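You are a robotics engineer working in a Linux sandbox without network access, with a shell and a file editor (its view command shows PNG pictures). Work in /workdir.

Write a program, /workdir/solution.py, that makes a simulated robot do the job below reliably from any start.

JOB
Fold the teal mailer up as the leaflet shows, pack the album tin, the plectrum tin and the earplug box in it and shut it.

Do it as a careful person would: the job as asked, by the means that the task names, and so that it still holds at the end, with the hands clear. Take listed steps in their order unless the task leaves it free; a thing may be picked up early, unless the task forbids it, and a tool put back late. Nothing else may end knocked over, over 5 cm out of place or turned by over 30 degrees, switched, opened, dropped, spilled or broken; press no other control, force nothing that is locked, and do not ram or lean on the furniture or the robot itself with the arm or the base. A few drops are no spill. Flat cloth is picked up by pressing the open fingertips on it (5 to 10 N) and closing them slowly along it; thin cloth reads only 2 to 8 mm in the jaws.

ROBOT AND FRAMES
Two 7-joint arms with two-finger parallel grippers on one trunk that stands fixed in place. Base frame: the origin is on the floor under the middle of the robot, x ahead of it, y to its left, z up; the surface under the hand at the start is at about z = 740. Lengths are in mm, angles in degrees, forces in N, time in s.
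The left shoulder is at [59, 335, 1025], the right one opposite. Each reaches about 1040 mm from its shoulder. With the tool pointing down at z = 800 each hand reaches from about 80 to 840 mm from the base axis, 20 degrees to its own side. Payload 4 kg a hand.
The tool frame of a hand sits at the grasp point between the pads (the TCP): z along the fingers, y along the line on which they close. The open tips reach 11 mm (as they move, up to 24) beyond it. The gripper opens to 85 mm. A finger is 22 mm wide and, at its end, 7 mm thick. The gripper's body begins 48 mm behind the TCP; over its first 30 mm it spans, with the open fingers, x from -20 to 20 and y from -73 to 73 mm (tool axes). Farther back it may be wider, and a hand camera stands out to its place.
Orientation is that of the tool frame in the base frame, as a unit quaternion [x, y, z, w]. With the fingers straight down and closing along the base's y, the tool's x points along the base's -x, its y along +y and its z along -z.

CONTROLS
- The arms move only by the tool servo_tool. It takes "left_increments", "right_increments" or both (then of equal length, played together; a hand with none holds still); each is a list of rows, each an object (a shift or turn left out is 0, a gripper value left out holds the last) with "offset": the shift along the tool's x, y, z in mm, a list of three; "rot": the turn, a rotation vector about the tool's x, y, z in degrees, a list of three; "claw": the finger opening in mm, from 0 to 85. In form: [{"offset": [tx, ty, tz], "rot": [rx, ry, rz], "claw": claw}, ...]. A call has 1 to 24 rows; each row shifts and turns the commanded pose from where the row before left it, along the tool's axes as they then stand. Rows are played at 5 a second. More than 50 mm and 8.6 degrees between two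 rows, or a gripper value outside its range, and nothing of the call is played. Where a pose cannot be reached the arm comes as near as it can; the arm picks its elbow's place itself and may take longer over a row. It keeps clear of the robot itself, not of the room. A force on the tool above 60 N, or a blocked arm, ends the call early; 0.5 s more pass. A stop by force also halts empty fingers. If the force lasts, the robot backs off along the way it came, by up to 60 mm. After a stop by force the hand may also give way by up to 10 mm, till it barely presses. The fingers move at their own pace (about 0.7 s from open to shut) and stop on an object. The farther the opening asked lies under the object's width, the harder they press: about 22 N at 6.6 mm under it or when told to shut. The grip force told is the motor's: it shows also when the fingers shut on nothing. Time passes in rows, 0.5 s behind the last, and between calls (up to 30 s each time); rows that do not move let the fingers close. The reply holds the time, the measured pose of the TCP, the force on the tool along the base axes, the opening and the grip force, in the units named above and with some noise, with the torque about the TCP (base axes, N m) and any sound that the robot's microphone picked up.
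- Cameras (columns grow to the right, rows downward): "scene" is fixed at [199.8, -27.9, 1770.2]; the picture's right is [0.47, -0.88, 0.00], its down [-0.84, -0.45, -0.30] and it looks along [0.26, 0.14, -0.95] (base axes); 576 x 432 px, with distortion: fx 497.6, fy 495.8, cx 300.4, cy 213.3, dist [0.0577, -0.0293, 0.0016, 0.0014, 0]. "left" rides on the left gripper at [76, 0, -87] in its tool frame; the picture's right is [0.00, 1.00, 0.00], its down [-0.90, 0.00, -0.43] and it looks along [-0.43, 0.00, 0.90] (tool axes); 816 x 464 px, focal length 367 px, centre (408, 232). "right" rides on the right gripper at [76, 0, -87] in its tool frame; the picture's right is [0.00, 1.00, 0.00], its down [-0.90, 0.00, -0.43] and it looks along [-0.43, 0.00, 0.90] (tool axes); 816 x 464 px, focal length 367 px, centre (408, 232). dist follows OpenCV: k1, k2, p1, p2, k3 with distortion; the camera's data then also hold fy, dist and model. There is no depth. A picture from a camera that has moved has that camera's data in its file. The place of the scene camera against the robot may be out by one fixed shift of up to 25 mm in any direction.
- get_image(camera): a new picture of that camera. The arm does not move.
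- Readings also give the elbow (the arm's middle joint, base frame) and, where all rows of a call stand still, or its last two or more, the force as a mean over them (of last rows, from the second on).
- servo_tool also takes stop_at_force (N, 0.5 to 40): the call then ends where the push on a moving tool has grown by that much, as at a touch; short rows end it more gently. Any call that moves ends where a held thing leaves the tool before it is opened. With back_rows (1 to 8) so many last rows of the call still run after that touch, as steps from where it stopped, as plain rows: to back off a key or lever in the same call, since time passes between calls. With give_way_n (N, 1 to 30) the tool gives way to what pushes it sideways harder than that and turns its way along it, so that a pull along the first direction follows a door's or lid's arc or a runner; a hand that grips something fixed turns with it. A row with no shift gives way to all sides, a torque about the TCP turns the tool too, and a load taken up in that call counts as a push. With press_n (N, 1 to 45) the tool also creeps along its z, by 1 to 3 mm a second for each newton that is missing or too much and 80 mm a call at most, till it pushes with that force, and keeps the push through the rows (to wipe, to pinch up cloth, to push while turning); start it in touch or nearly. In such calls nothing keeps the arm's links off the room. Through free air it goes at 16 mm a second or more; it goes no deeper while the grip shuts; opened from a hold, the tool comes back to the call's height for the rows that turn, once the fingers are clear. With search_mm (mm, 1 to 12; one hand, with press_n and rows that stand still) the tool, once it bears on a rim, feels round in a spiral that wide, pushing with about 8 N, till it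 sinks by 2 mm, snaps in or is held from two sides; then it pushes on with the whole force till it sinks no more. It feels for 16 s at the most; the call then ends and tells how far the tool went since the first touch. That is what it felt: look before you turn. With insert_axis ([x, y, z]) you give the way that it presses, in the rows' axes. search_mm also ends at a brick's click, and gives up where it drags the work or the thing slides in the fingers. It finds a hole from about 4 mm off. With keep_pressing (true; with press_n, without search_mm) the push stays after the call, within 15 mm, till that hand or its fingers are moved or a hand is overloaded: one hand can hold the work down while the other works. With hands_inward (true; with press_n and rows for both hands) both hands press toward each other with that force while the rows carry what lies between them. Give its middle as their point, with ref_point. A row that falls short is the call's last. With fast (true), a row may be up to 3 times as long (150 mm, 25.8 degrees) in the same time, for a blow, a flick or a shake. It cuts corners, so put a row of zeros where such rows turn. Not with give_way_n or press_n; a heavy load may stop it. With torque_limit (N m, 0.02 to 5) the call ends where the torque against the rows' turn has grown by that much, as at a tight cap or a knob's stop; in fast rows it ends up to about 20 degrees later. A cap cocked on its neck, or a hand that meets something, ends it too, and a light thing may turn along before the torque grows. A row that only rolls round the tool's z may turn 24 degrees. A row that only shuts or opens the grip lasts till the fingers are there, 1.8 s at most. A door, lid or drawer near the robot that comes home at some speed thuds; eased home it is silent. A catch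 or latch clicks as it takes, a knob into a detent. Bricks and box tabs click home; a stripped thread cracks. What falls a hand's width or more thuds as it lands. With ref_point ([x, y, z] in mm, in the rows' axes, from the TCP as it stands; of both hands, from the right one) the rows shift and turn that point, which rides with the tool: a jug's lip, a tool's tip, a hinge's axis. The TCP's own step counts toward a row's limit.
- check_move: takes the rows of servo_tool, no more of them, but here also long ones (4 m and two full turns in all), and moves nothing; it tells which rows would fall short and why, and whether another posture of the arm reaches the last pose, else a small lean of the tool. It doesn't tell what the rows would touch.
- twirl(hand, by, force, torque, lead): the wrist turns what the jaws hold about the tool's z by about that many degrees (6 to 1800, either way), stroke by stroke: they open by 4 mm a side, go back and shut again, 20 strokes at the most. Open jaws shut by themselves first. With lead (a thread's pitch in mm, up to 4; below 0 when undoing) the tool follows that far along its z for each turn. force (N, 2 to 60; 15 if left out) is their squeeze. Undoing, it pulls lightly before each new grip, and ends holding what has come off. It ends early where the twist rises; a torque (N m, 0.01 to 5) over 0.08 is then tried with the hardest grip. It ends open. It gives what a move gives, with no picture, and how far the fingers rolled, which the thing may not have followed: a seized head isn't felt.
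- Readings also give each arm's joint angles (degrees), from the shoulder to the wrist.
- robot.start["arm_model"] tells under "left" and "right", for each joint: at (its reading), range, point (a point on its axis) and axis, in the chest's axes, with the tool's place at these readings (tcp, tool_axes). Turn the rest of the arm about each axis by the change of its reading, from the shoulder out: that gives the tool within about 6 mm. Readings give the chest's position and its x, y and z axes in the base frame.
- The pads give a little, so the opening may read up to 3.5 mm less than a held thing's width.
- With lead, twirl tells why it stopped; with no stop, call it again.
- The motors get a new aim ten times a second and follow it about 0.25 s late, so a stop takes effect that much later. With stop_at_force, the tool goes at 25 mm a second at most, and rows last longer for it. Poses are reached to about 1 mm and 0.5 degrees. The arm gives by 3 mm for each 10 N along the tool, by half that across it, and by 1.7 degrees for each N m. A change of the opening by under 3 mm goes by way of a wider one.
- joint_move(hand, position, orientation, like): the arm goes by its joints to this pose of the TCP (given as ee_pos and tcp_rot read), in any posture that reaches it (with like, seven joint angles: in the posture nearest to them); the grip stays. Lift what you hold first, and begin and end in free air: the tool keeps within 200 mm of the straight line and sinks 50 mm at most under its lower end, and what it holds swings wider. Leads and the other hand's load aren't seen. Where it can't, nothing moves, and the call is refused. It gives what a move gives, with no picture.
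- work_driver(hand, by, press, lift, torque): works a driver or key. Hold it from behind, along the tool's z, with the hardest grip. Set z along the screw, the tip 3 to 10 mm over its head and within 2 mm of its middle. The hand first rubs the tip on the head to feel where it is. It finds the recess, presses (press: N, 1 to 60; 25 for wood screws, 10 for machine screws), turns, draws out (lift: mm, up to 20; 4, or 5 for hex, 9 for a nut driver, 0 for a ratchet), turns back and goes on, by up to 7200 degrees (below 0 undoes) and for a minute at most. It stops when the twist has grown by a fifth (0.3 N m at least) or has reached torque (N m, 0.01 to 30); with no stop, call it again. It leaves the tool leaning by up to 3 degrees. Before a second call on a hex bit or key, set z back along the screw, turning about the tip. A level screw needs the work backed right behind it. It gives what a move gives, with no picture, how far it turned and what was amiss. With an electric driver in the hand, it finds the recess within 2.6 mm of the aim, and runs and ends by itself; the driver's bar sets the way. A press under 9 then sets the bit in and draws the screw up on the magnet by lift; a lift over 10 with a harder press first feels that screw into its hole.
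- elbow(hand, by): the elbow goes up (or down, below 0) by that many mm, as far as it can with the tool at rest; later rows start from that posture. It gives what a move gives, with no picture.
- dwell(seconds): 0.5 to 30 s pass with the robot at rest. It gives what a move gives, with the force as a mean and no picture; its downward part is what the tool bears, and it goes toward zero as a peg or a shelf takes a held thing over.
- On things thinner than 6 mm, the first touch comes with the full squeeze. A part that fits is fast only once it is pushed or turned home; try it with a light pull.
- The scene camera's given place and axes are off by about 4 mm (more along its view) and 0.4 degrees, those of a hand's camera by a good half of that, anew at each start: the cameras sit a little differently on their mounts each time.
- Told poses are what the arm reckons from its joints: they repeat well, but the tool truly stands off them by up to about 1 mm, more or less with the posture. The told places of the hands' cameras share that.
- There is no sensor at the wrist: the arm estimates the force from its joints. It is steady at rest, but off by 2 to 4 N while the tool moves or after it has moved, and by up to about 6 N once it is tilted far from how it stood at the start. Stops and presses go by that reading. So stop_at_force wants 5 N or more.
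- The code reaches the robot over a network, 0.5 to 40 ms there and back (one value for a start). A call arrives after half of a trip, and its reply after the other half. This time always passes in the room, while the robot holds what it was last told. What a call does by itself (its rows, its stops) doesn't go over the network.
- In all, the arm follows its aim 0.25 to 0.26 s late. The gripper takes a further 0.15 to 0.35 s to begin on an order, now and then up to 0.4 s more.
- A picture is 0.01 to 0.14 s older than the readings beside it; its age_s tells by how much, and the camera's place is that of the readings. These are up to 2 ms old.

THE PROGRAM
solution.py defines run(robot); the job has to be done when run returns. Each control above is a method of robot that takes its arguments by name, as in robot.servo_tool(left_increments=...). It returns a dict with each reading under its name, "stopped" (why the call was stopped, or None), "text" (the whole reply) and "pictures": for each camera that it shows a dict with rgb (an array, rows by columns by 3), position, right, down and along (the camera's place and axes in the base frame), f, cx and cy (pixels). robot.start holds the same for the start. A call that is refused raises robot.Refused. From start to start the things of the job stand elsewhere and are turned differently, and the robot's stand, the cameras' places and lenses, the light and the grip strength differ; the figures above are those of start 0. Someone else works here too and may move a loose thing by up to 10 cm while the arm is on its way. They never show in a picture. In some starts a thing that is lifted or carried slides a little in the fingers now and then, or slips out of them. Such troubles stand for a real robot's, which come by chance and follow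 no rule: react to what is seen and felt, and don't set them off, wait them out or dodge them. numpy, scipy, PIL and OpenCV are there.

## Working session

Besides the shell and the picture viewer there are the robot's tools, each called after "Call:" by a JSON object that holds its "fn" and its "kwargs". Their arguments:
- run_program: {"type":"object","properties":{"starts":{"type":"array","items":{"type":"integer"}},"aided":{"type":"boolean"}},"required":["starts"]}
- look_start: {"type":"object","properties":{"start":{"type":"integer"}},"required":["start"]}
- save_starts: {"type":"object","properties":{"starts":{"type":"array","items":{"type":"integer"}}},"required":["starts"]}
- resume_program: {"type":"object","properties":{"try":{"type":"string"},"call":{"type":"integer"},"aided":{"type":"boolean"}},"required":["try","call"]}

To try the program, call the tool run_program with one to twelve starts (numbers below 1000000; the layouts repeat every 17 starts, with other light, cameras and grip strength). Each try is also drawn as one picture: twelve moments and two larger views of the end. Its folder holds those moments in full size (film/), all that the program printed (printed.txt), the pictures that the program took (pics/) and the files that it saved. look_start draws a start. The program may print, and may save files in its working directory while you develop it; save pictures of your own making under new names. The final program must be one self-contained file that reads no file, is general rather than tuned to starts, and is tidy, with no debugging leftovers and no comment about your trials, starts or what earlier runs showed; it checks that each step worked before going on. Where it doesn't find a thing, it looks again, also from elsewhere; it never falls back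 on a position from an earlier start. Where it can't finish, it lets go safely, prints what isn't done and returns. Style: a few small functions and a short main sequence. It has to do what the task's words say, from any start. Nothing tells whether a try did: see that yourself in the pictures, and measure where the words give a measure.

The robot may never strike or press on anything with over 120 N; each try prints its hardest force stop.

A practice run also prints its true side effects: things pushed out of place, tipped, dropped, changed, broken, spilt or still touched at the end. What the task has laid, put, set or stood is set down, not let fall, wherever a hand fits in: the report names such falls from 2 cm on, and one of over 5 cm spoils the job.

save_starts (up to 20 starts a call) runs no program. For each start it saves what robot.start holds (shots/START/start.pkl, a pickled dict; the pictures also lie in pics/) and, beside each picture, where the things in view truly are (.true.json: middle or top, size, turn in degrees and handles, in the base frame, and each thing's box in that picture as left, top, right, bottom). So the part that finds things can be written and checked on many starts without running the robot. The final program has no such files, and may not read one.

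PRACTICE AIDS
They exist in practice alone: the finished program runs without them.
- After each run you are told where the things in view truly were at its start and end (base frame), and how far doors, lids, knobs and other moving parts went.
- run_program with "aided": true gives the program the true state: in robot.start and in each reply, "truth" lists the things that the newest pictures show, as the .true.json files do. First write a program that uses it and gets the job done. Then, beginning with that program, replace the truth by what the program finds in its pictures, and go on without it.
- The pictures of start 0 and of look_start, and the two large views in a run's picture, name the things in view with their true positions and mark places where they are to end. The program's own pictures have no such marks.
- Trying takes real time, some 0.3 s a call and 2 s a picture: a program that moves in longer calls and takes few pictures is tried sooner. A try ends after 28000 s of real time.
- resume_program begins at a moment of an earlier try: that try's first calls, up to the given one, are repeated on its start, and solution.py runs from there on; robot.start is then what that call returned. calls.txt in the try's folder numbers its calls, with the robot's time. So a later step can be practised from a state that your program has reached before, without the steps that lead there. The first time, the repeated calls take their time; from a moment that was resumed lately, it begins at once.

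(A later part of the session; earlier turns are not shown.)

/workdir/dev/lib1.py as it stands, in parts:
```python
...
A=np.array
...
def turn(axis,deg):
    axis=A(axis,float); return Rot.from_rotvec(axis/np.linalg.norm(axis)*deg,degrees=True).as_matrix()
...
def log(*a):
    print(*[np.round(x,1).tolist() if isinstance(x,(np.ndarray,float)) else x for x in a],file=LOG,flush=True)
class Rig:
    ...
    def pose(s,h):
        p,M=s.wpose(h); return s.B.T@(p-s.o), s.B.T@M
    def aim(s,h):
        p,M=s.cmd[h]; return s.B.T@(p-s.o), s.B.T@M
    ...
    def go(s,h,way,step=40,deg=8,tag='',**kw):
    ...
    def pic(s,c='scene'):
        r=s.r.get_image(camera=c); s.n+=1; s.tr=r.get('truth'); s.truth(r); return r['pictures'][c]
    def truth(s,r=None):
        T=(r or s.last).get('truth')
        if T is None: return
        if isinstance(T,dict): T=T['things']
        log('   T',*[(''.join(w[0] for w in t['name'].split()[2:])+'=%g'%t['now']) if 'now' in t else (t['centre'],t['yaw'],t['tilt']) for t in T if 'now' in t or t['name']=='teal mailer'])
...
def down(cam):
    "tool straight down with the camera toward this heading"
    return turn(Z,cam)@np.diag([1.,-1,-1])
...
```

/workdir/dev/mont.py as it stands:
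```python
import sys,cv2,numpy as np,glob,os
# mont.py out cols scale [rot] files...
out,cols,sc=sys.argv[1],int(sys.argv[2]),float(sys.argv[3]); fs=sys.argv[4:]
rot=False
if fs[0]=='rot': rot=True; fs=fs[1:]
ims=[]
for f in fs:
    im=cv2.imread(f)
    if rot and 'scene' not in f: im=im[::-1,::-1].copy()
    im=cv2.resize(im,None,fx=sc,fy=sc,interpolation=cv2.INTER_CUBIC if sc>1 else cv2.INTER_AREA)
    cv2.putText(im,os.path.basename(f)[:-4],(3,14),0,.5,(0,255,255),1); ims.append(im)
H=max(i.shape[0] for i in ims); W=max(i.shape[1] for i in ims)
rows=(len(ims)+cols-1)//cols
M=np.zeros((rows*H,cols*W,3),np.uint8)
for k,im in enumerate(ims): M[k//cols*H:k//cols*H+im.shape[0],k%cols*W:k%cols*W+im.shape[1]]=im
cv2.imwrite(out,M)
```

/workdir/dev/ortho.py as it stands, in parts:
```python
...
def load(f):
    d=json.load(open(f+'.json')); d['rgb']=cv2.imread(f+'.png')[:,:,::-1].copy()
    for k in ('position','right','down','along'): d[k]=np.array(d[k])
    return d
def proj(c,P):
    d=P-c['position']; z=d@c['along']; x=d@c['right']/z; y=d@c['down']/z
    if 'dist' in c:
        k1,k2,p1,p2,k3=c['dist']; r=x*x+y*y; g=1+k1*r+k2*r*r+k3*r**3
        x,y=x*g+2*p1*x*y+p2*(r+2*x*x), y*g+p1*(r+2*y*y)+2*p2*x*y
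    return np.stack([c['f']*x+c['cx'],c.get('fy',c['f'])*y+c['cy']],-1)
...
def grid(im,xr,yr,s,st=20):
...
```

View /tmp/a.png

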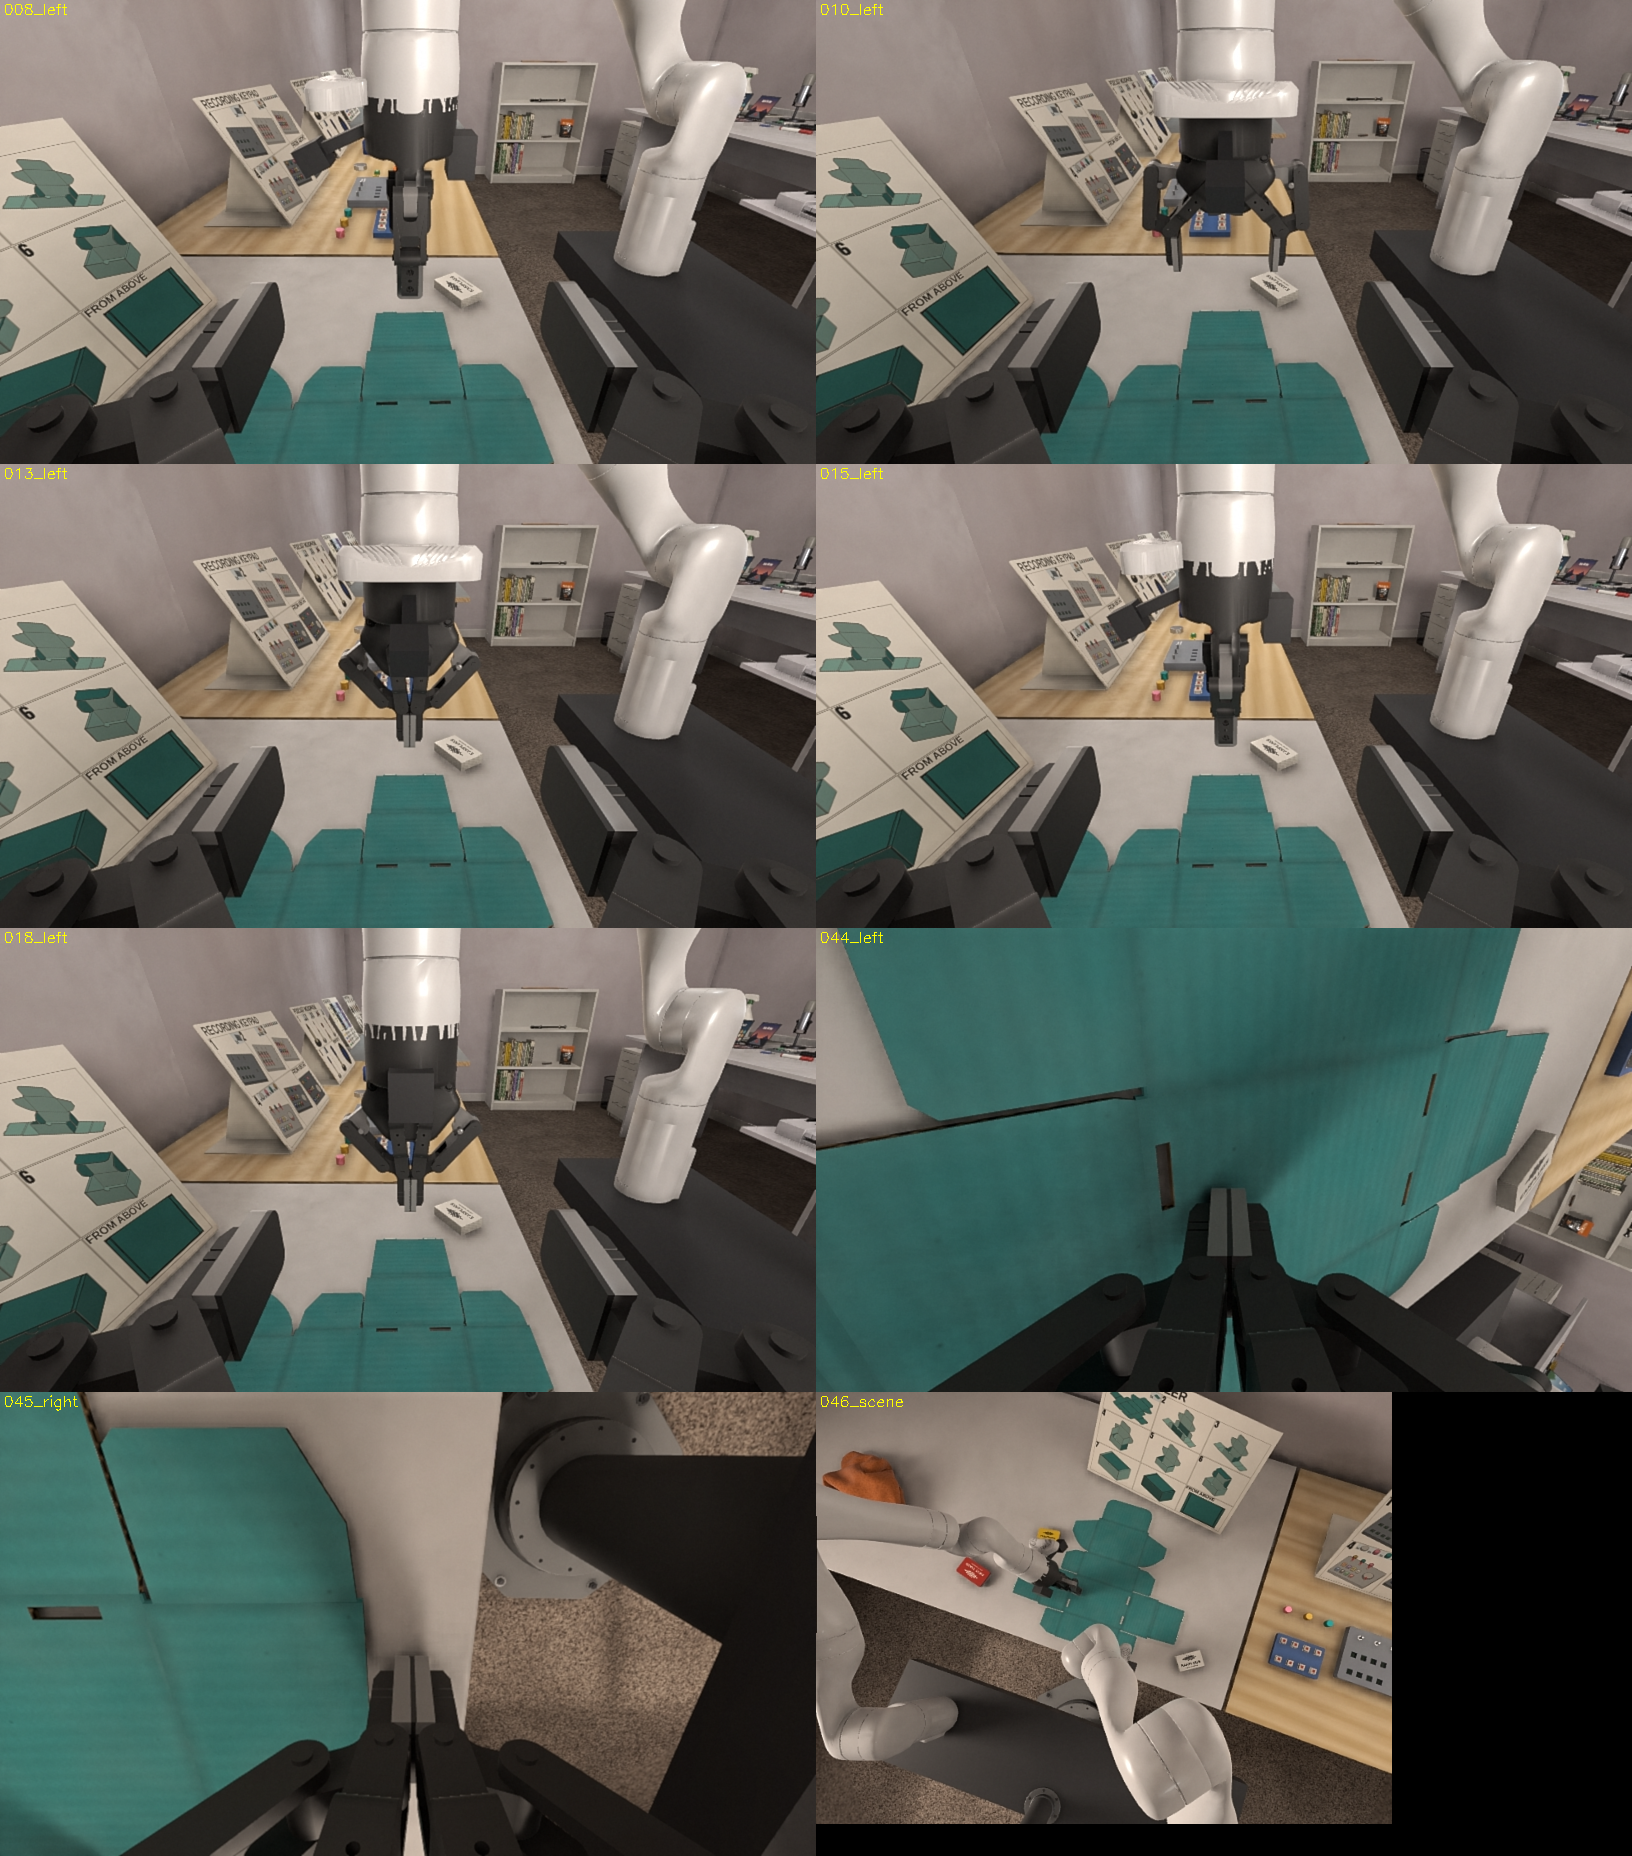

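```bash
cd /workdir; python3 - <<'EOF'
import sys; sys.path.insert(0,'dev')
from ortho import *
P='runs/005_start13/pics/'
out=[]
for f,yy in (('015_left',-60),('018_left',-60),('010_left',-60)):
    c=load(P+f); s=3; xr=(-100,100); yr=(-40,180)
    X,Y=np.meshgrid(np.arange(xr[0],xr[1],1/s),np.arange(yr[1],yr[0],-1/s))
    W=np.stack([480.2+X,X*0+yy,898.9+Y],-1); uv=proj(c,W).astype(np.float32)-.5
    im=cv2.remap(c['rgb'],uv[...,0],uv[...,1],cv2.INTER_CUBIC); im=((im/255)**.6*255).astype(np.uint8)
    out.append(grid(im,xr,yr,s))
cv2.imwrite('/tmp/a.png',np.hstack(out))
EOF
```

```text
(no output)
```

View /tmp/a.png

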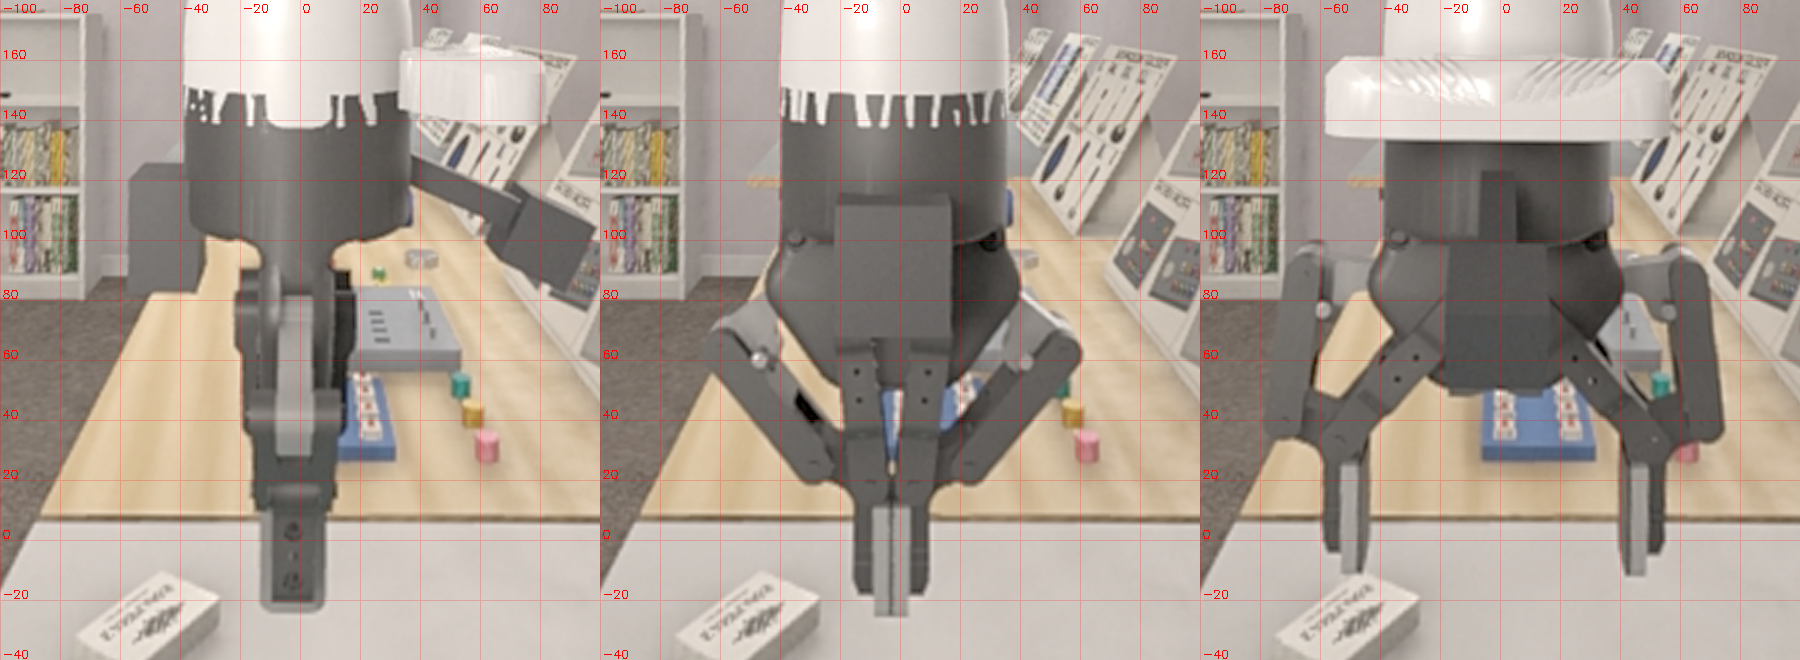

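```bash
cd /workdir; sed -n 28,36p runs/005_start13/calls.txt; cat dev/lib1.py > solution.py; cat >> solution.py <<'EOF'
def run(robot):
    r=Rig(robot); r.o=A([473.2,48.4,740]); r.B=turn(Z,-88.4)
    p,M=r.aim('left')
    r.go('left',[(p,M)]*5,press_n=15,keep_pressing=True)
    MR=down(0)
    r.go('right',[([50,-138,24.3],MR,0)])
    r.go('right',[([50,-126,24.3],MR,0)],step=1,stop_at_force=5)
    p=r.pose('right')[0]; r.truth()
    def arc(a,rad=69.3): 
        a=np.radians(a); return (A([50,p[1]+70-rad*np.cos(a),24.3+rad*np.sin(a)]),MR)
    r.go('right',[arc(0)]*2)
    for a in range(0,90,10):
        r.go('right',[arc(b) for b in np.linspace(a,a+10,5)[1:]],tag=str(a+10)); r.truth()
        if a in (0,20): r.pic('right')
    r.go('right',[([50,-140,100],MR,0)]); r.truth()
    r.pic('right')
    for t in (1,3,10): r.last=robot.dwell(seconds=t); r.truth()
EOF
```

```text
28 60.1 s servo_tool
29 61.2 s servo_tool
30 62.3 s servo_tool
31 63.4 s servo_tool
32 64.5 s servo_tool
33 65.6 s servo_tool
34 65.6 s get_image
35 65.6 s get_image
36 65.7 s get_image
```

Call:
{"fn": "resume_program", "kwargs": {"try": "005_start13", "call": 35, "aided": true}}

```text
start 13: the program ran to its end; ended at 100 s after 20 calls; force stops 0; side effects: order box is still touched; picture: runs/006_start13/film.png
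truly, at the start (base frame, mm): teal mailer middle [473.0, 48.0, 741.0], turned -88.0 degrees; album tin middle [436.0, 395.0, 748.0], turned 75.0 degrees; teal mailer inside top [477.0, 49.0, 743.0], turned -88.0 degrees; plectrum tin middle [600.0, 241.0, 748.0], turned -81.0 degrees; earplug box middle [405.0, -233.0, 748.0], turned -56.0 degrees; teal mailer right wall top middle [478.0, -109.0, 741.0], turned to 0.0 degrees (shut 90.0, open 0.0); teal mailer right back ear middle [564.0, -53.0, 741.0], turned to 0.0 degrees (shut 90.0, open 0.0); teal mailer right inner wall middle [479.0, -148.0, 741.0], turned to 0.0 degrees (shut 90.0, open 0.0); teal mailer right outer wall middle [477.0, -70.0, 741.0], turned to -0.0 degrees (shut 90.0, open 0.0); teal mailer right lid wing middle [653.0, -45.0, 741.0], turned to 0.0 degrees (shut 90.0, open 0.0); teal mailer right front ear middle [388.0, -58.0, 741.0], turned to -0.0 degrees (shut 90.0, open 0.0); teal mailer back wall middle [563.0, 51.0, 741.0], turned to -0.0 degrees (shut 90.0, open 0.0); teal mailer left inner wall middle [468.0, 244.0, 741.0], turned to 0.0 degrees (shut 90.0, open 0.0); teal mailer lid middle [651.0, 53.0, 741.0], turned to -0.0 degrees (shut 90.0, open 0.0); teal mailer front wall middle [384.0, 46.0, 741.0], turned to 0.0 degrees (shut 90.0, open 0.0); teal mailer left wall top middle [469.0, 206.0, 741.0], turned to 0.0 degrees (shut 90.0, open 0.0)
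truly, at the end (base frame, mm): teal mailer middle [474.0, 46.0, 741.0], turned -88.0 degrees; album tin middle [436.0, 395.0, 748.0], turned 75.0 degrees; teal mailer inside top [478.0, 46.0, 743.0], turned -88.0 degrees; plectrum tin middle [600.0, 241.0, 748.0], turned -81.0 degrees; earplug box middle [405.0, -233.0, 748.0], turned -56.0 degrees; teal mailer left outer wall middle [471.0, 165.0, 741.0], turned to 0.0 degrees (shut 90.0, open 0.0); teal mailer left back ear middle [559.0, 152.0, 742.0], turned to 0.0 degrees (shut 90.0, open 0.0); teal mailer left wall top middle [470.0, 204.0, 742.0], turned to -0.0 degrees (shut 90.0, open 0.0); teal mailer left front ear middle [383.0, 148.0, 742.0], turned to 0.0 degrees (shut 90.0, open 0.0); teal mailer back wall middle [564.0, 49.0, 741.0], turned to 0.0 degrees (shut 90.0, open 0.0); teal mailer front wall middle [385.0, 44.0, 742.0], turned to 0.0 degrees (shut 90.0, open 0.0); teal mailer right front ear middle [389.0, -60.0, 742.0], turned to -0.0 degrees (shut 90.0, open 0.0); teal mailer left inner wall middle [469.0, 242.0, 742.0], turned to -0.0 degrees (shut 90.0, open 0.0); teal mailer left lid wing middle [649.0, 149.0, 742.0], turned to 0.0 degrees (shut 90.0, open 0.0); teal mailer lid middle [652.0, 51.0, 742.0], turned to -0.0 degrees (shut 90.0, open 0.0); teal mailer right outer wall middle [477.0, -73.0, 742.0], turned to 0.1 degrees (shut 90.0, open 0.0)
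truly, parts that move: teal mailer right wall top turns from 90 (shut) to 0 (open) degrees: 0 at the start, 0 to 0 on the way, -0 at the end; teal mailer right back ear turns from 90 (shut) to 0 (open) degrees: 0 at the start, 0 to 0 on the way, -0 at the end; teal mailer right inner wall turns from 90 (shut) to 0 (open) degrees: 0 at the start, 0 to 0 on the way, 0 at the end; teal mailer right outer wall turns from 90 (shut) to 0 (open) degrees: -0 at the start, -0 to 0.1 on the way, 0.1 at the end; teal mailer right lid wing turns from 90 (shut) to 0 (open) degrees: 0 at the start, 0 to 0 on the way, 0 at the end; teal mailer right front ear turns from 90 (shut) to 0 (open) degrees: -0 at the start, -0 to -0 on the way, -0 at the end; teal mailer back wall turns from 90 (shut) to 0 (open) degrees: -0 at the start, -0 to -0 on the way, 0 at the end; teal mailer left inner wall turns from 90 (shut) to 0 (open) degrees: 0 at the start, 0 to 0 on the way, -0 at the end
```

```bash
cd /workdir; D=$(ls -d runs/* | tail -1); cat $D/log.txt | cut -c1-300; python3 dev/mont.py /tmp/a.png 3 .7 $(ls $D/pics/*.png | tail -3)
```

```text
1  left p [-66.4, 10.5, 23.9] err [2.2, 1.0, -1.2] F [-6.4, -2.3, 13.9] w 0.0 | oF [0.9, -1.8, 1.5] oerr [-0.0, -0.1, 0.1]
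2  right p [50.0, -138.4, 25.0] err [-0.0, -0.4, 0.7] F [1.0, -2.1, 2.3] w 0.0 | oF [-6.3, -2.2, 13.7] oerr [0.1, 0.1, 0.0]
3  right p [50.3, -127.4, 26.5] err [0.3, -1.4, 2.2] F [-0.3, -3.5, 3.9] w 0.0 | oF [-5.9, -2.4, 13.6] oerr [0.2, 0.1, 0.0]
   T ([474.0, 47.0, 741.0], -88.0, 0) low=0 fw=-0 rfe=-0 lbe=0 lwt=-0 lfe=0 bw=0 liw=-0 row=0.1 rwt=-0 llw=0
4  right p [50.3, -127.4, 26.5] err [0.3, -0.7, 2.2] F [-0.2, -3.8, 4.0] w 0.0 | oF [-5.9, -2.5, 13.5] oerr [0.2, 0.1, 0.0]
5 10 right p [50.3, -125.6, 36.9] err [0.3, 0.0, 0.6] F [-1.5, 0.6, 0.6] w 0.0 | oF [-5.9, -2.6, 13.8] oerr [0.3, 0.1, 0.0]
   T ([474.0, 47.0, 741.0], -88.0, 0) low=0 fw=0 rfe=-0 lbe=0 lwt=-0 lfe=0 bw=0 liw=-0 row=0.1 rwt=-0 llw=0
   T ([474.0, 47.0, 741.0], -88.0, 0) low=0 fw=0 rfe=-0 lbe=0 lwt=-0 lfe=0 bw=0 liw=-0 row=0.1 rwt=-0 llw=0
7 20 right p [50.8, -123.3, 48.5] err [0.8, -0.8, 0.5] F [-0.3, -2.4, 0.5] w 0.0 | oF [-5.6, -2.5, 13.6] oerr [0.3, 0.1, 0.0]
   T ([474.0, 47.0, 741.0], -88.0, 0) low=0 fw=0 rfe=-0 lbe=0 lwt=-0 lfe=0 bw=0 liw=-0 row=0.1 rwt=-0 llw=0
8 30 right p [50.3, -117.9, 59.8] err [0.3, -0.5, 0.8] F [-0.6, -1.9, 0.1] w 0.0 | oF [-5.5, -2.6, 13.8] oerr [0.4, 0.1, 0.0]
   T ([474.0, 47.0, 741.0], -88.0, 0) low=0 fw=0 rfe=-0 lbe=0 lwt=-0 lfe=0 bw=0 liw=-0 row=0.1 rwt=-0 llw=0
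   T ([474.0, 47.0, 741.0], -88.0, 0) low=0 fw=0 rfe=-0 lbe=0 lwt=-0 lfe=0 bw=0 liw=-0 row=0.1 rwt=-0 llw=0
10 40 right p [50.2, -110.6, 69.3] err [0.2, -0.2, 0.5] F [-1.5, -2.4, 0.9] w 0.0 | oF [-5.4, -2.8, 13.6] oerr [0.5, 0.2, 0.0]
   T ([474.0, 47.0, 741.0], -88.0, 0) low=0 fw=0 lbe=0 rfe=-0 lwt=-0 lfe=0 bw=0 liw=-0 row=0.1 rwt=-0 llw=0
11 50 right p [50.2, -101.9, 78.2] err [0.2, -0.0, 0.8] F [-1.4, -3.3, 0.3] w 0.0 | oF [-5.5, -2.6, 13.5] oerr [0.5, 0.2, 0.0]
   T ([474.0, 47.0, 741.0], -88.0, 0) low=0 lbe=0 fw=0 lwt=-0 rfe=-0 lfe=0 bw=0 liw=-0 row=0.1 rwt=-0 llw=0
12 60 right p [50.3, -91.9, 85.8] err [0.3, 0.1, 1.5] F [-0.8, -1.5, 1.7] w 0.0 | oF [-5.4, -2.8, 13.5] oerr [0.4, 0.1, 0.2]
   T ([474.0, 47.0, 741.0], -88.0, 0) low=0 lbe=0 lwt=-0 fw=0 rfe=-0 lfe=0 bw=0 liw=-0 row=0.1 rwt=-0 llw=0
13 70 right p [50.1, -81.2, 90.2] err [0.1, -0.2, 0.8] F [-1.1, -2.8, 1.6] w 0.0 | oF [-5.3, -2.5, 13.5] oerr [0.4, 0.1, 0.2]
   T ([474.0, 47.0, 741.0], -88.0, 0) low=0 lbe=0 lwt=-0 fw=0 rfe=-0 lfe=0 bw=0 liw=-0 row=0.1 rwt=-0 llw=0
14 80 right p [50.2, -69.1, 93.6] err [0.2, 0.3, 1.1] F [-1.2, -1.9, 1.8] w 0.0 | oF [-5.0, -2.6, 13.7] oerr [0.5, 0.1, 0.2]
   T ([474.0, 47.0, 741.0], -88.0, 0) low=0 lbe=0 lwt=-0 fw=0 lfe=0 bw=0 rfe=-0 liw=-0 row=0.1 rwt=-0 llw=0
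15 90 right p [50.4, -57.2, 94.3] err [0.4, 0.1, 0.7] F [-1.3, -1.8, 1.9] w 0.0 | oF [-5.1, -2.8, 14.1] oerr [0.5, 0.1, 0.1]
   T ([474.0, 47.0, 741.0], -88.0, 0) low=0 lbe=0 lwt=-0 lfe=0 bw=0 fw=0 rfe=-0 row=0.1 liw=-0 rwt=-0 llw=0
16  right p [50.5, -140.2, 101.0] err [0.5, -0.2, 1.0] F [-0.1, -0.8, 1.1] w 0.0 | oF [-5.7, -2.3, 14.7] oerr [0.6, 0.1, 0.1]
   T ([474.0, 47.0, 741.0], -88.0, 0) low=0 lbe=0 lwt=-0 lfe=0 bw=0 fw=0 rfe=-0 liw=-0 llw=0 l=-0 row=0.1
   T ([474.0, 47.0, 741.0], -88.0, 0) low=0 lbe=0 lwt=-0 lfe=0 bw=0 fw=0 rfe=-0 liw=-0 llw=0 l=-0 row=0.1
   T ([474.0, 47.0, 741.0], -88.0, 0) low=0 lbe=0 lwt=-0 lfe=0 bw=0 fw=0 rfe=-0 liw=-0 llw=0 l=-0 row=0.1
   T ([474.0, 46.0, 741.0], -88.0, 0) low=0 lbe=0 lwt=-0 lfe=0 bw=0 fw=0 rfe=-0 liw=-0 llw=0 l=-0 row=0.1
   T ([474.0, 46.0, 741.0], -88.0, 0) low=0 lbe=0 lwt=-0 lfe=0 bw=0 fw=0 rfe=-0 liw=-0 llw=0 l=-0 row=0.1
```

View /tmp/a.png

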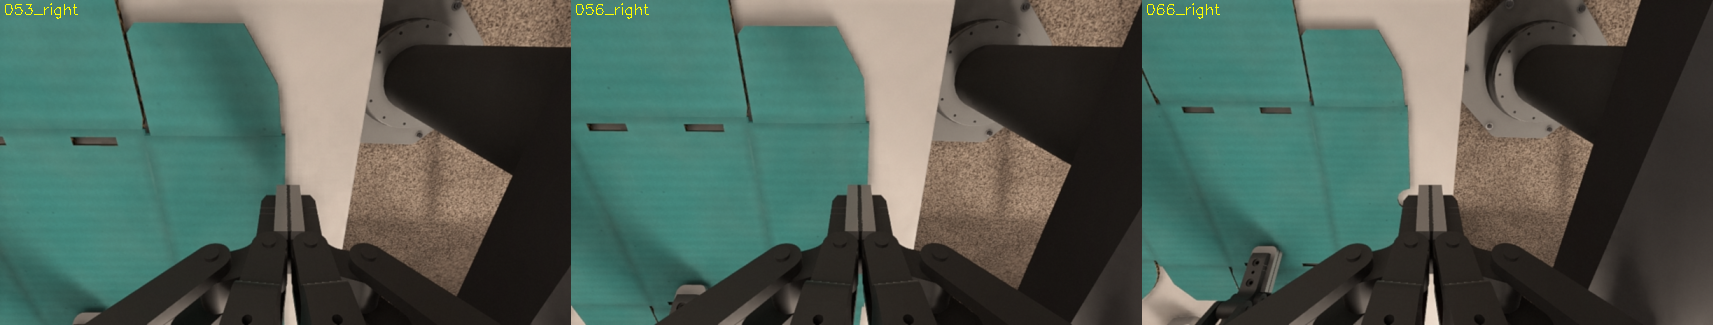

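```bash
cd /workdir; cat >> dev/lib1.py <<'EOF'
def reach(w): return -77.5+np.sqrt(57.5**2-(w/2-5.5)**2)+44.2
def corners(w):
    return A([[x,g*(w/2+y),reach(w)] for x in (-11,11) for g in (-1,1) for y in (0,6.5)])
def ang(r,name):
    for t in r.last.get('truth',[]):
        if t['name']=='teal mailer '+name: return t['now']
def press(r,h,n=15):
    p,M=r.aim(h); r.go(h,[(p,M)]*5,press_n=n,keep_pressing=True,insert_axis=(M.T@-Z).tolist(),tag='press')
EOF
cat dev/lib1.py > solution.py; cat >> solution.py <<'EOF'
def run(robot):
    r=Rig(robot); r.o=A([473.2,48.4,740]); r.B=turn(Z,-88.4)
    press(r,'left',20)
    for name,M,w in [('outer',down(0),0),('side',down(90),0),('outer15',turn(X,15)@down(0),0),('outer-15',turn(X,-15)@down(0),0),('side15',turn(X,15)@down(90),0),('side-15',turn(X,-15)@down(90),0),('inner8',turn(X,8)@down(0),40),('inner20',turn(X,20)@down(0),30),('inner40',turn(X,40)@down(0),30)]:
        log('==',name)
        c=corners(w)@M.T
        if w: c=c[np.argsort(c[:,1])[:4]]
        off=A([0,c[:,1].max(),c[:,2].min()])
        P=lambda y,z:(A([45,y,z])-off,M,w)
        r.go('right',[P(-131,25)]*2+[P(-131,3),P(-131,-1),P(-131,-1)])
        r.go('right',[P(-125,-.7)],step=1)
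        r.go('right',[P(-123,-.7)],step=.5)
        r.go('right',[P(-121.5,-.7)],step=.5); log(ang(r,'front wall'))
        r.go('right',[P(-54-67.5*np.cos(a),67.5*np.sin(a)) for a in np.linspace(0,.06,4)]); log(ang(r,'front wall'))
        r.go('right',[P(-54-67.5*np.cos(a),67.5*np.sin(a)) for a in np.linspace(.08,.2,4)]); log(ang(r,'front wall'))
        r.go('right',[P(-135,14),P(-135,30)]); log(ang(r,'front wall'),r.last['truth'][0]['centre'])
EOF
```

```text
(no output)
```

Call:
{"fn": "resume_program", "kwargs": {"try": "005_start13", "call": 35, "aided": true}}

```text
start 13: the program ran to its end; ended at 170 s after 65 calls; force stops 0; side effects: order box is still touched; picture: runs/007_start13/film.png
truly, at the start (base frame, mm): teal mailer middle [473.0, 48.0, 741.0], turned -88.0 degrees; album tin middle [436.0, 395.0, 748.0], turned 75.0 degrees; teal mailer inside top [477.0, 49.0, 743.0], turned -88.0 degrees; plectrum tin middle [600.0, 241.0, 748.0], turned -81.0 degrees; earplug box middle [405.0, -233.0, 748.0], turned -56.0 degrees; teal mailer right wall top middle [478.0, -109.0, 741.0], turned to 0.0 degrees (shut 90.0, open 0.0); teal mailer right back ear middle [564.0, -53.0, 741.0], turned to 0.0 degrees (shut 90.0, open 0.0); teal mailer right inner wall middle [479.0, -148.0, 741.0], turned to 0.0 degrees (shut 90.0, open 0.0); teal mailer right outer wall middle [477.0, -70.0, 741.0], turned to -0.0 degrees (shut 90.0, open 0.0); teal mailer right lid wing middle [653.0, -45.0, 741.0], turned to 0.0 degrees (shut 90.0, open 0.0); teal mailer right front ear middle [388.0, -58.0, 741.0], turned to -0.0 degrees (shut 90.0, open 0.0); teal mailer back wall middle [563.0, 51.0, 741.0], turned to -0.0 degrees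 (shut 90.0, open 0.0); teal mailer left inner wall middle [468.0, 244.0, 741.0], turned to 0.0 degrees (shut 90.0, open 0.0); teal mailer lid middle [651.0, 53.0, 741.0], turned to -0.0 degrees (shut 90.0, open 0.0); teal mailer front wall middle [384.0, 46.0, 741.0], turned to 0.0 degrees (shut 90.0, open 0.0); teal mailer left wall top middle [469.0, 206.0, 741.0], turned to 0.0 degrees (shut 90.0, open 0.0)
truly, at the end (base frame, mm): teal mailer middle [476.0, 48.0, 741.0], turned -87.0 degrees; album tin middle [436.0, 395.0, 748.0], turned 75.0 degrees; teal mailer inside top [480.0, 48.0, 743.0], turned -87.0 degrees; plectrum tin middle [600.0, 241.0, 748.0], turned -81.0 degrees; earplug box middle [405.0, -233.0, 748.0], turned -56.0 degrees; teal mailer left outer wall middle [470.0, 167.0, 742.0], turned to 0.0 degrees (shut 90.0, open 0.0); teal mailer left back ear middle [559.0, 156.0, 742.0], turned to 0.0 degrees (shut 90.0, open 0.0); teal mailer left wall top middle [468.0, 205.0, 742.0], turned to -0.0 degrees (shut 90.0, open 0.0); teal mailer front wall middle [387.0, 44.0, 742.0], turned to 0.6 degrees (shut 90.0, open 0.0); teal mailer left front ear middle [383.0, 147.0, 742.0], turned to 0.0 degrees (shut 90.0, open 0.0); teal mailer back wall middle [565.0, 52.0, 741.0], turned to 0.0 degrees (shut 90.0, open 0.0); teal mailer right front ear middle [393.0, -60.0, 742.0], turned to -0.0 degrees (shut 90.0, open 0.0); teal mailer left inner wall middle [467.0, 244.0, 742.0], turned to -0.0 degrees (shut 90.0, open 0.0); teal mailer left lid wing middle [648.0, 154.0, 741.0], turned to 0.0 degrees (shut 90.0, open 0.0); teal mailer right outer wall middle [481.0, -71.0, 742.0], turned to 0.0 degrees (shut 90.0, open 0.0); teal mailer lid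 middle [653.0, 56.0, 742.0], turned to -0.0 degrees (shut 90.0, open 0.0)
truly, parts that move: teal mailer right wall top turns from 90 (shut) to 0 (open) degrees: 0 at the start, 0 to 0 on the way, -0 at the end; teal mailer right back ear turns from 90 (shut) to 0 (open) degrees: 0 at the start, 0 to 0 on the way, 0 at the end; teal mailer right inner wall turns from 90 (shut) to 0 (open) degrees: 0 at the start, 0 to 0 on the way, 0 at the end; teal mailer right outer wall turns from 90 (shut) to 0 (open) degrees: -0 at the start, -0 to -0 on the way, 0 at the end; teal mailer right lid wing turns from 90 (shut) to 0 (open) degrees: 0 at the start, 0 to 0 on the way, 0 at the end; teal mailer right front ear turns from 90 (shut) to 0 (open) degrees: -0 at the start, -0 to -0 on the way, -0 at the end; teal mailer back wall turns from 90 (shut) to 0 (open) degrees: -0 at the start, -0 to -0 on the way, 0 at the end; teal mailer left inner wall turns from 90 (shut) to 0 (open) degrees: 0 at the start, 0 to 0 on the way, -0 at the end
```

```bash
cd /workdir; D=$(ls -d runs/* | tail -1); cat $D/log.txt | sed 's/| oF.*oerr [^]]*]//' | cut -c1-300
```

```text
1 press left p [-68.7, 9.5, 24.2] err [0.1, 0.1, -1.2] F [-2.7, -3.8, 20.3] w 0.0 
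== outer
2  right p [45.2, -137.5, 24.1] err [0.2, -0.0, 1.2] F [0.2, -1.8, 4.0] w 0.0 
3  right p [45.6, -132.7, 24.0] err [0.6, -1.2, 0.8] F [0.0, -2.6, 3.7] w 0.0 
4  right p [45.5, -130.6, 24.0] err [0.5, -1.1, 0.8] F [-0.4, -3.7, 4.4] w 0.0 
5  right p [45.5, -130.1, 24.0] err [0.5, -2.1, 0.8] F [-1.2, -5.2, 4.1] w 0.0 
0.0
6  right p [46.1, -129.4, 26.8] err [1.1, -1.6, -1.2] F [-0.3, -4.6, -1.7] w 0.0 
2.4
7  right p [45.7, -126.2, 37.4] err [0.7, 0.4, 0.1] F [-0.5, -2.8, 0.5] w 0.0 
0.0
8  right p [45.8, -141.5, 54.0] err [0.8, -0.0, 0.1] F [-1.4, -0.9, 1.1] w 0.0 
0.0 [474.0, 48.0, 741.0]
== side
9  right p [45.4, -141.7, 23.9] err [0.4, 0.3, 1.0] F [0.1, -2.9, 3.8] w 0.0 
10  right p [45.2, -135.0, 23.9] err [0.2, 1.0, 0.7] F [-1.5, -3.8, 4.7] w 0.0 
11  right p [45.3, -134.9, 23.9] err [0.3, -0.9, 0.7] F [-1.5, -6.6, 5.9] w 0.0 
12  right p [45.4, -134.8, 23.9] err [0.4, -2.3, 0.7] F [-0.9, -8.0, 5.6] w 0.0 
0.0
13  right p [46.0, -133.9, 26.4] err [1.0, -1.6, -1.6] F [-0.7, -5.3, -0.9] w 0.0 
2.0
14  right p [46.1, -132.7, 35.6] err [1.1, -1.6, -1.7] F [-0.8, -5.0, -1.5] w 0.0 
8.3
15  right p [45.8, -145.4, 54.1] err [0.8, 0.6, 0.2] F [-0.7, -2.6, 1.0] w 0.0 
0.0 [475.0, 48.0, 741.0]
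== outer15
16  right p [45.2, -142.2, 24.5] err [0.2, 1.3, 0.7] F [-0.8, -1.7, 1.9] w 0.0 
17  right p [45.2, -137.7, 24.2] err [0.2, -0.2, 0.1] F [-1.8, -5.5, 4.2] w 0.0 
18  right p [45.4, -134.6, 24.4] err [0.4, 0.9, 0.3] F [-2.2, -5.5, 4.3] w 0.0 
19  right p [45.3, -132.8, 24.4] err [0.3, 1.2, 0.3] F [-1.6, -5.5, 4.5] w 0.0 
0.0
20  right p [45.3, -132.4, 28.6] err [0.3, 1.4, -0.3] F [-2.5, -2.9, 0.7] w 0.0 
0.0
21  right p [45.1, -131.4, 37.8] err [0.1, 1.2, -0.4] F [-0.4, -1.2, 1.2] w 0.0 
0.0
22  right p [45.2, -146.2, 54.9] err [0.2, 1.3, 0.1] F [-0.0, -1.4, -1.0] w 0.0 
0.0 [475.0, 48.0, 741.0]
== outer-15
23  right p [45.1, -129.9, 24.1] err [0.1, 1.2, 0.3] F [-1.6, -1.8, 3.3] w 0.0 
24  right p [46.2, -123.7, 24.2] err [1.2, 1.3, 0.1] F [-0.7, -2.0, 2.2] w 0.0 
25  right p [45.2, -122.8, 24.1] err [0.2, 0.3, -0.0] F [-0.4, -2.9, 4.2] w 0.0 
26  right p [45.7, -122.2, 24.0] err [0.7, -0.6, -0.1] F [-0.4, -5.8, 5.4] w 0.0 
0.0
27  right p [45.7, -122.1, 27.3] err [0.7, -0.7, -1.6] F [-0.1, -4.3, 0.3] w 0.0 
2.5
28  right p [46.0, -117.7, 38.0] err [1.0, 2.5, -0.2] F [-1.2, -1.8, 4.0] w 0.0 
0.0
29  right p [45.7, -133.7, 54.6] err [0.7, 1.4, -0.2] F [-1.3, -1.2, 2.4] w 0.0 
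0.0 [475.0, 48.0, 741.0]
== side15
30  right p [44.7, -146.7, 26.2] err [-0.3, 1.1, 1.2] F [-0.9, -1.0, 5.0] w 0.0 
31  right p [44.6, -142.0, 26.1] err [-0.4, -0.2, 0.8] F [-1.3, -3.5, 3.1] w 0.0 
32  right p [44.8, -139.5, 26.1] err [-0.2, 0.3, 0.8] F [-0.6, -2.0, 3.6] w 0.0 
33  right p [44.8, -137.4, 26.0] err [-0.2, 0.9, 0.7] F [-0.9, -3.0, 3.4] w 0.0 
0.0
34  right p [45.3, -136.4, 28.8] err [0.3, 1.8, -1.2] F [0.4, -2.7, 0.2] w 0.0 
0.0
35  right p [45.3, -135.3, 38.7] err [0.3, 1.7, -0.7] F [-0.5, -1.7, 0.3] w 0.0 
0.0
36  right p [45.1, -150.2, 55.7] err [0.1, 1.6, -0.3] F [0.2, -1.2, -0.5] w 0.0 
0.0 [475.0, 48.0, 741.0]
== side-15
37  right p [45.6, -133.9, 25.9] err [0.6, 1.5, 0.9] F [0.7, -3.4, 6.6] w 0.0 
38  right p [44.8, -128.2, 25.9] err [-0.2, 1.2, 0.6] F [-0.3, -4.6, 4.7] w 0.0 
39  right p [45.2, -127.3, 25.9] err [0.2, 0.1, 0.6] F [-1.1, -4.8, 4.8] w 0.0 
40  right p [45.2, -127.1, 25.9] err [0.2, -1.2, 0.6] F [-0.8, -7.0, 6.0] w 0.0 
0.0
41  right p [45.8, -126.6, 28.0] err [0.8, -0.8, -2.0] F [-2.0, -5.3, 0.8] w 0.0 
1.0
42  right p [45.0, -123.1, 39.0] err [-0.0, 1.5, -0.4] F [-2.0, -1.5, 1.4] w 0.0 
1.0
43  right p [44.9, -137.9, 55.8] err [-0.1, 1.5, -0.2] F [-1.8, -1.1, 0.6] w 0.0 
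1.0 [476.0, 48.0, 741.0]
== inner8
44  right p [45.5, -112.2, 25.7] err [0.5, 2.1, 0.9] F [-0.7, -2.2, 5.4] w 40.0 
45  right p [45.5, -106.7, 25.6] err [0.5, 1.6, 0.5] F [1.0, -3.4, 4.8] w 40.5 
46  right p [45.3, -105.0, 25.8] err [0.3, 1.3, 0.7] F [0.4, -3.5, 4.5] w 40.5 
47  right p [45.5, -103.8, 25.7] err [0.5, 1.0, 0.6] F [0.2, -4.7, 5.3] w 40.7 
1.0
48  right p [45.9, -103.7, 27.3] err [0.9, 1.0, -2.6] F [0.5, -4.2, 0.4] w 40.5 
2.1
49  right p [45.7, -101.2, 38.4] err [0.7, 2.2, -0.8] F [2.4, -2.3, -1.3] w 40.0 
0.4
50  right p [45.9, -116.5, 54.5] err [0.9, 1.8, -1.3] F [-1.1, 0.1, 0.9] w 40.0 
0.4 [476.0, 48.0, 741.0]
== inner20
51  right p [45.4, -122.8, 28.9] err [0.4, 2.1, 0.5] F [-1.4, -2.3, 4.3] w 29.9 
52  right p [44.5, -118.3, 29.1] err [-0.5, 0.6, 0.4] F [-0.1, -5.6, 6.2] w 30.4 
53  right p [44.6, -116.6, 29.1] err [-0.4, 0.3, 0.4] F [-0.2, -6.6, 5.9] w 30.4 
54  right p [44.7, -114.8, 29.1] err [-0.3, 0.6, 0.4] F [0.2, -6.1, 6.5] w 30.4 
0.4
55  right p [45.6, -113.9, 31.8] err [0.6, 1.4, -1.6] F [0.2, -3.1, -0.8] w 30.4 
2.3
56  right p [45.7, -111.0, 42.1] err [0.7, 3.0, -0.7] F [-0.6, -3.0, -1.0] w 29.9 
0.7
57  right p [45.7, -126.9, 58.7] err [0.7, 2.0, -0.7] F [-1.0, -1.5, -1.3] w 29.9 
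0.7 [476.0, 48.0, 741.0]
== inner40
58  right p [45.5, -129.9, 56.5] err [0.5, 4.6, 25.7] F [-0.8, -2.2, -0.9] w 29.9  right hand out of reach, approached as far as the arm can: row 2 (row 2: the arm would meet the robot's body; 
59  right p [45.5, -128.8, 54.1] err [0.5, -0.2, 21.1] F [0.7, -1.1, 1.1] w 29.9 
60  right p [45.4, -128.8, 54.1] err [0.4, -0.3, 23.0] F [0.4, -1.1, 1.2] w 29.9 
61  right p [45.7, -126.6, 54.0] err [0.7, -0.1, 22.9] F [0.6, -1.7, 0.3] w 29.9 
62  right p [45.0, -125.3, 53.2] err [0.0, -0.2, 22.1] F [0.3, -1.9, 0.2] w 29.9 
0.6
63  right p [45.3, -124.9, 58.6] err [0.3, 0.0, 22.8] F [0.9, -1.9, -1.2] w 29.9 
0.6
64  right p [45.3, -121.7, 67.1] err [0.3, 2.0, 21.9] F [0.4, -2.4, -0.1] w 29.9 
0.6
65  right p [45.7, -134.0, 86.1] err [0.7, 4.5, 24.3] F [-0.3, -3.7, -0.7] w 29.9 
0.6 [476.0, 48.0, 741.0]
```

```bash
cd /workdir; cat dev/lib1.py > solution.py; cat >> solution.py <<'EOF'
def run(robot):
    r=Rig(robot); r.o=A([473.2,48.4,740]); r.B=turn(Z,-88.4)
    press(r,'left',25)
    M=down(90); w=0
    c=corners(w)@M.T
    off=A([0,c[:,1].max(),c[:,2].min()])
    P=lambda y,z:(A([25,y,z])-off,M,w)
    Q=lambda rad,a:P(-54-rad*np.cos(np.radians(a)),rad*np.sin(np.radians(a)))
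    r.go('right',[P(-131,25)]*2+[P(-131,3),P(-131,-1),P(-131,-1)])
    r.go('right',[P(-120,-.7)],step=2)
    for a in range(0,60,15):
        r.go('right',[Q(66.3,b) for b in np.linspace(a,a+15,4)[1:]]); log(ang(r,'front wall'))
    r.go('right',[Q(85,55),Q(85,30),Q(85,3)]); log('rest',ang(r,'front wall'))
    r.last=robot.dwell(seconds=5); log('rest',ang(r,'front wall'))
    r.pic('left')
    r.go('right',[Q(60,5),Q(55,25),Q(50,45)]); log(ang(r,'front wall'))
    for y in (-70,-55,-35,-15):
        r.go('right',[P(y,40)],step=10); log(ang(r,'front wall'))
        r.go('right',[P(-115,40)],step=10); log('rest',ang(r,'front wall'))
    r.last=robot.dwell(seconds=10); log('rest',ang(r,'front wall'))
    r.pic('left')
EOF
cat > dev/last.sh <<'EOF'
#!/bin/bash
# last.sh [n pictures] [cols] [scale]
cd /workdir; D=$(ls -d runs/* | tail -1); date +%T; cat $D/log.txt | sed 's/| oF.*oerr [^]]*]//; s/, / /g' | cut -c1-260
[ -n "$1" ] && python3 dev/mont.py /tmp/a.png ${2:-3} ${3:-.7} $(ls $D/pics/*.png | tail -$1)
true
EOF
chmod +x dev/last.sh
```

```text
(no output)
```

Call:
{"fn": "resume_program", "kwargs": {"try": "005_start13", "call": 35, "aided": true}}

```text
start 13: the program ran to its end; ended at 112 s after 21 calls; force stops 0; side effects: order box is still touched; picture: runs/008_start13/film.png
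truly, at the start (base frame, mm): teal mailer middle [473.0, 48.0, 741.0], turned -88.0 degrees; album tin middle [436.0, 395.0, 748.0], turned 75.0 degrees; teal mailer inside top [477.0, 49.0, 743.0], turned -88.0 degrees; plectrum tin middle [600.0, 241.0, 748.0], turned -81.0 degrees; earplug box middle [405.0, -233.0, 748.0], turned -56.0 degrees; teal mailer right wall top middle [478.0, -109.0, 741.0], turned to 0.0 degrees (shut 90.0, open 0.0); teal mailer right back ear middle [564.0, -53.0, 741.0], turned to 0.0 degrees (shut 90.0, open 0.0); teal mailer right inner wall middle [479.0, -148.0, 741.0], turned to 0.0 degrees (shut 90.0, open 0.0); teal mailer right outer wall middle [477.0, -70.0, 741.0], turned to -0.0 degrees (shut 90.0, open 0.0); teal mailer right lid wing middle [653.0, -45.0, 741.0], turned to 0.0 degrees (shut 90.0, open 0.0); teal mailer right front ear middle [388.0, -58.0, 741.0], turned to -0.0 degrees (shut 90.0, open 0.0); teal mailer back wall middle [563.0, 51.0, 741.0], turned to -0.0 degrees (shut 90.0, open 0.0); teal mailer left inner wall middle [468.0, 244.0, 741.0], turned to 0.0 degrees (shut 90.0, open 0.0); teal mailer lid middle [651.0, 53.0, 741.0], turned to -0.0 degrees (shut 90.0, open 0.0); teal mailer front wall middle [384.0, 46.0, 741.0], turned to 0.0 degrees (shut 90.0, open 0.0); teal mailer left wall top middle [469.0, 206.0, 741.0], turned to 0.0 degrees (shut 90.0, open 0.0)
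truly, at the end (base frame, mm): teal mailer middle [475.0, 48.0, 741.0], turned -88.0 degrees; album tin middle [436.0, 395.0, 748.0], turned 75.0 degrees; teal mailer inside top [479.0, 48.0, 743.0], turned -88.0 degrees; plectrum tin middle [600.0, 241.0, 748.0], turned -81.0 degrees; earplug box middle [405.0, -233.0, 748.0], turned -56.0 degrees; teal mailer left outer wall middle [470.0, 167.0, 742.0], turned to 0.0 degrees (shut 90.0, open 0.0); teal mailer front wall middle [386.0, 45.0, 742.0], turned to 0.0 degrees (shut 90.0, open 0.0); teal mailer left back ear middle [559.0, 155.0, 742.0], turned to 0.0 degrees (shut 90.0, open 0.0); teal mailer left wall top middle [469.0, 206.0, 742.0], turned to -0.0 degrees (shut 90.0, open 0.0); teal mailer left front ear middle [383.0, 149.0, 742.0], turned to 0.0 degrees (shut 90.0, open 0.0); teal mailer back wall middle [564.0, 51.0, 741.0], turned to 0.0 degrees (shut 90.0, open 0.0); teal mailer right front ear middle [390.0, -59.0, 742.0], turned to -0.0 degrees (shut 90.0, open 0.0); teal mailer left inner wall middle [468.0, 244.0, 742.0], turned to -0.0 degrees (shut 90.0, open 0.0); teal mailer right outer wall middle [479.0, -71.0, 742.0], turned to 0.0 degrees (shut 90.0, open 0.0); teal mailer left lid wing middle [648.0, 153.0, 741.0], turned to 0.0 degrees (shut 90.0, open 0.0); teal mailer lid middle [652.0, 54.0, 742.0], turned to -0.0 degrees (shut 90.0, open 0.0)
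truly, parts that move: teal mailer right wall top turns from 90 (shut) to 0 (open) degrees: 0 at the start, 0 to 0 on the way, -0 at the end; teal mailer right back ear turns from 90 (shut) to 0 (open) degrees: 0 at the start, 0 to 0 on the way, -0 at the end; teal mailer right inner wall turns from 90 (shut) to 0 (open) degrees: 0 at the start, 0 to 0 on the way, 0 at the end; teal mailer right outer wall turns from 90 (shut) to 0 (open) degrees: -0 at the start, -0 to -0 on the way, 0 at the end; teal mailer right lid wing turns from 90 (shut) to 0 (open) degrees: 0 at the start, 0 to 0 on the way, 0 at the end; teal mailer right front ear turns from 90 (shut) to 0 (open) degrees: -0 at the start, -0 to -0 on the way, -0 at the end; teal mailer back wall turns from 90 (shut) to 0 (open) degrees: -0 at the start, -0 to -0 on the way, 0 at the end; teal mailer left inner wall turns from 90 (shut) to 0 (open) degrees: 0 at the start, 0 to 0 on the way, -0 at the end
```

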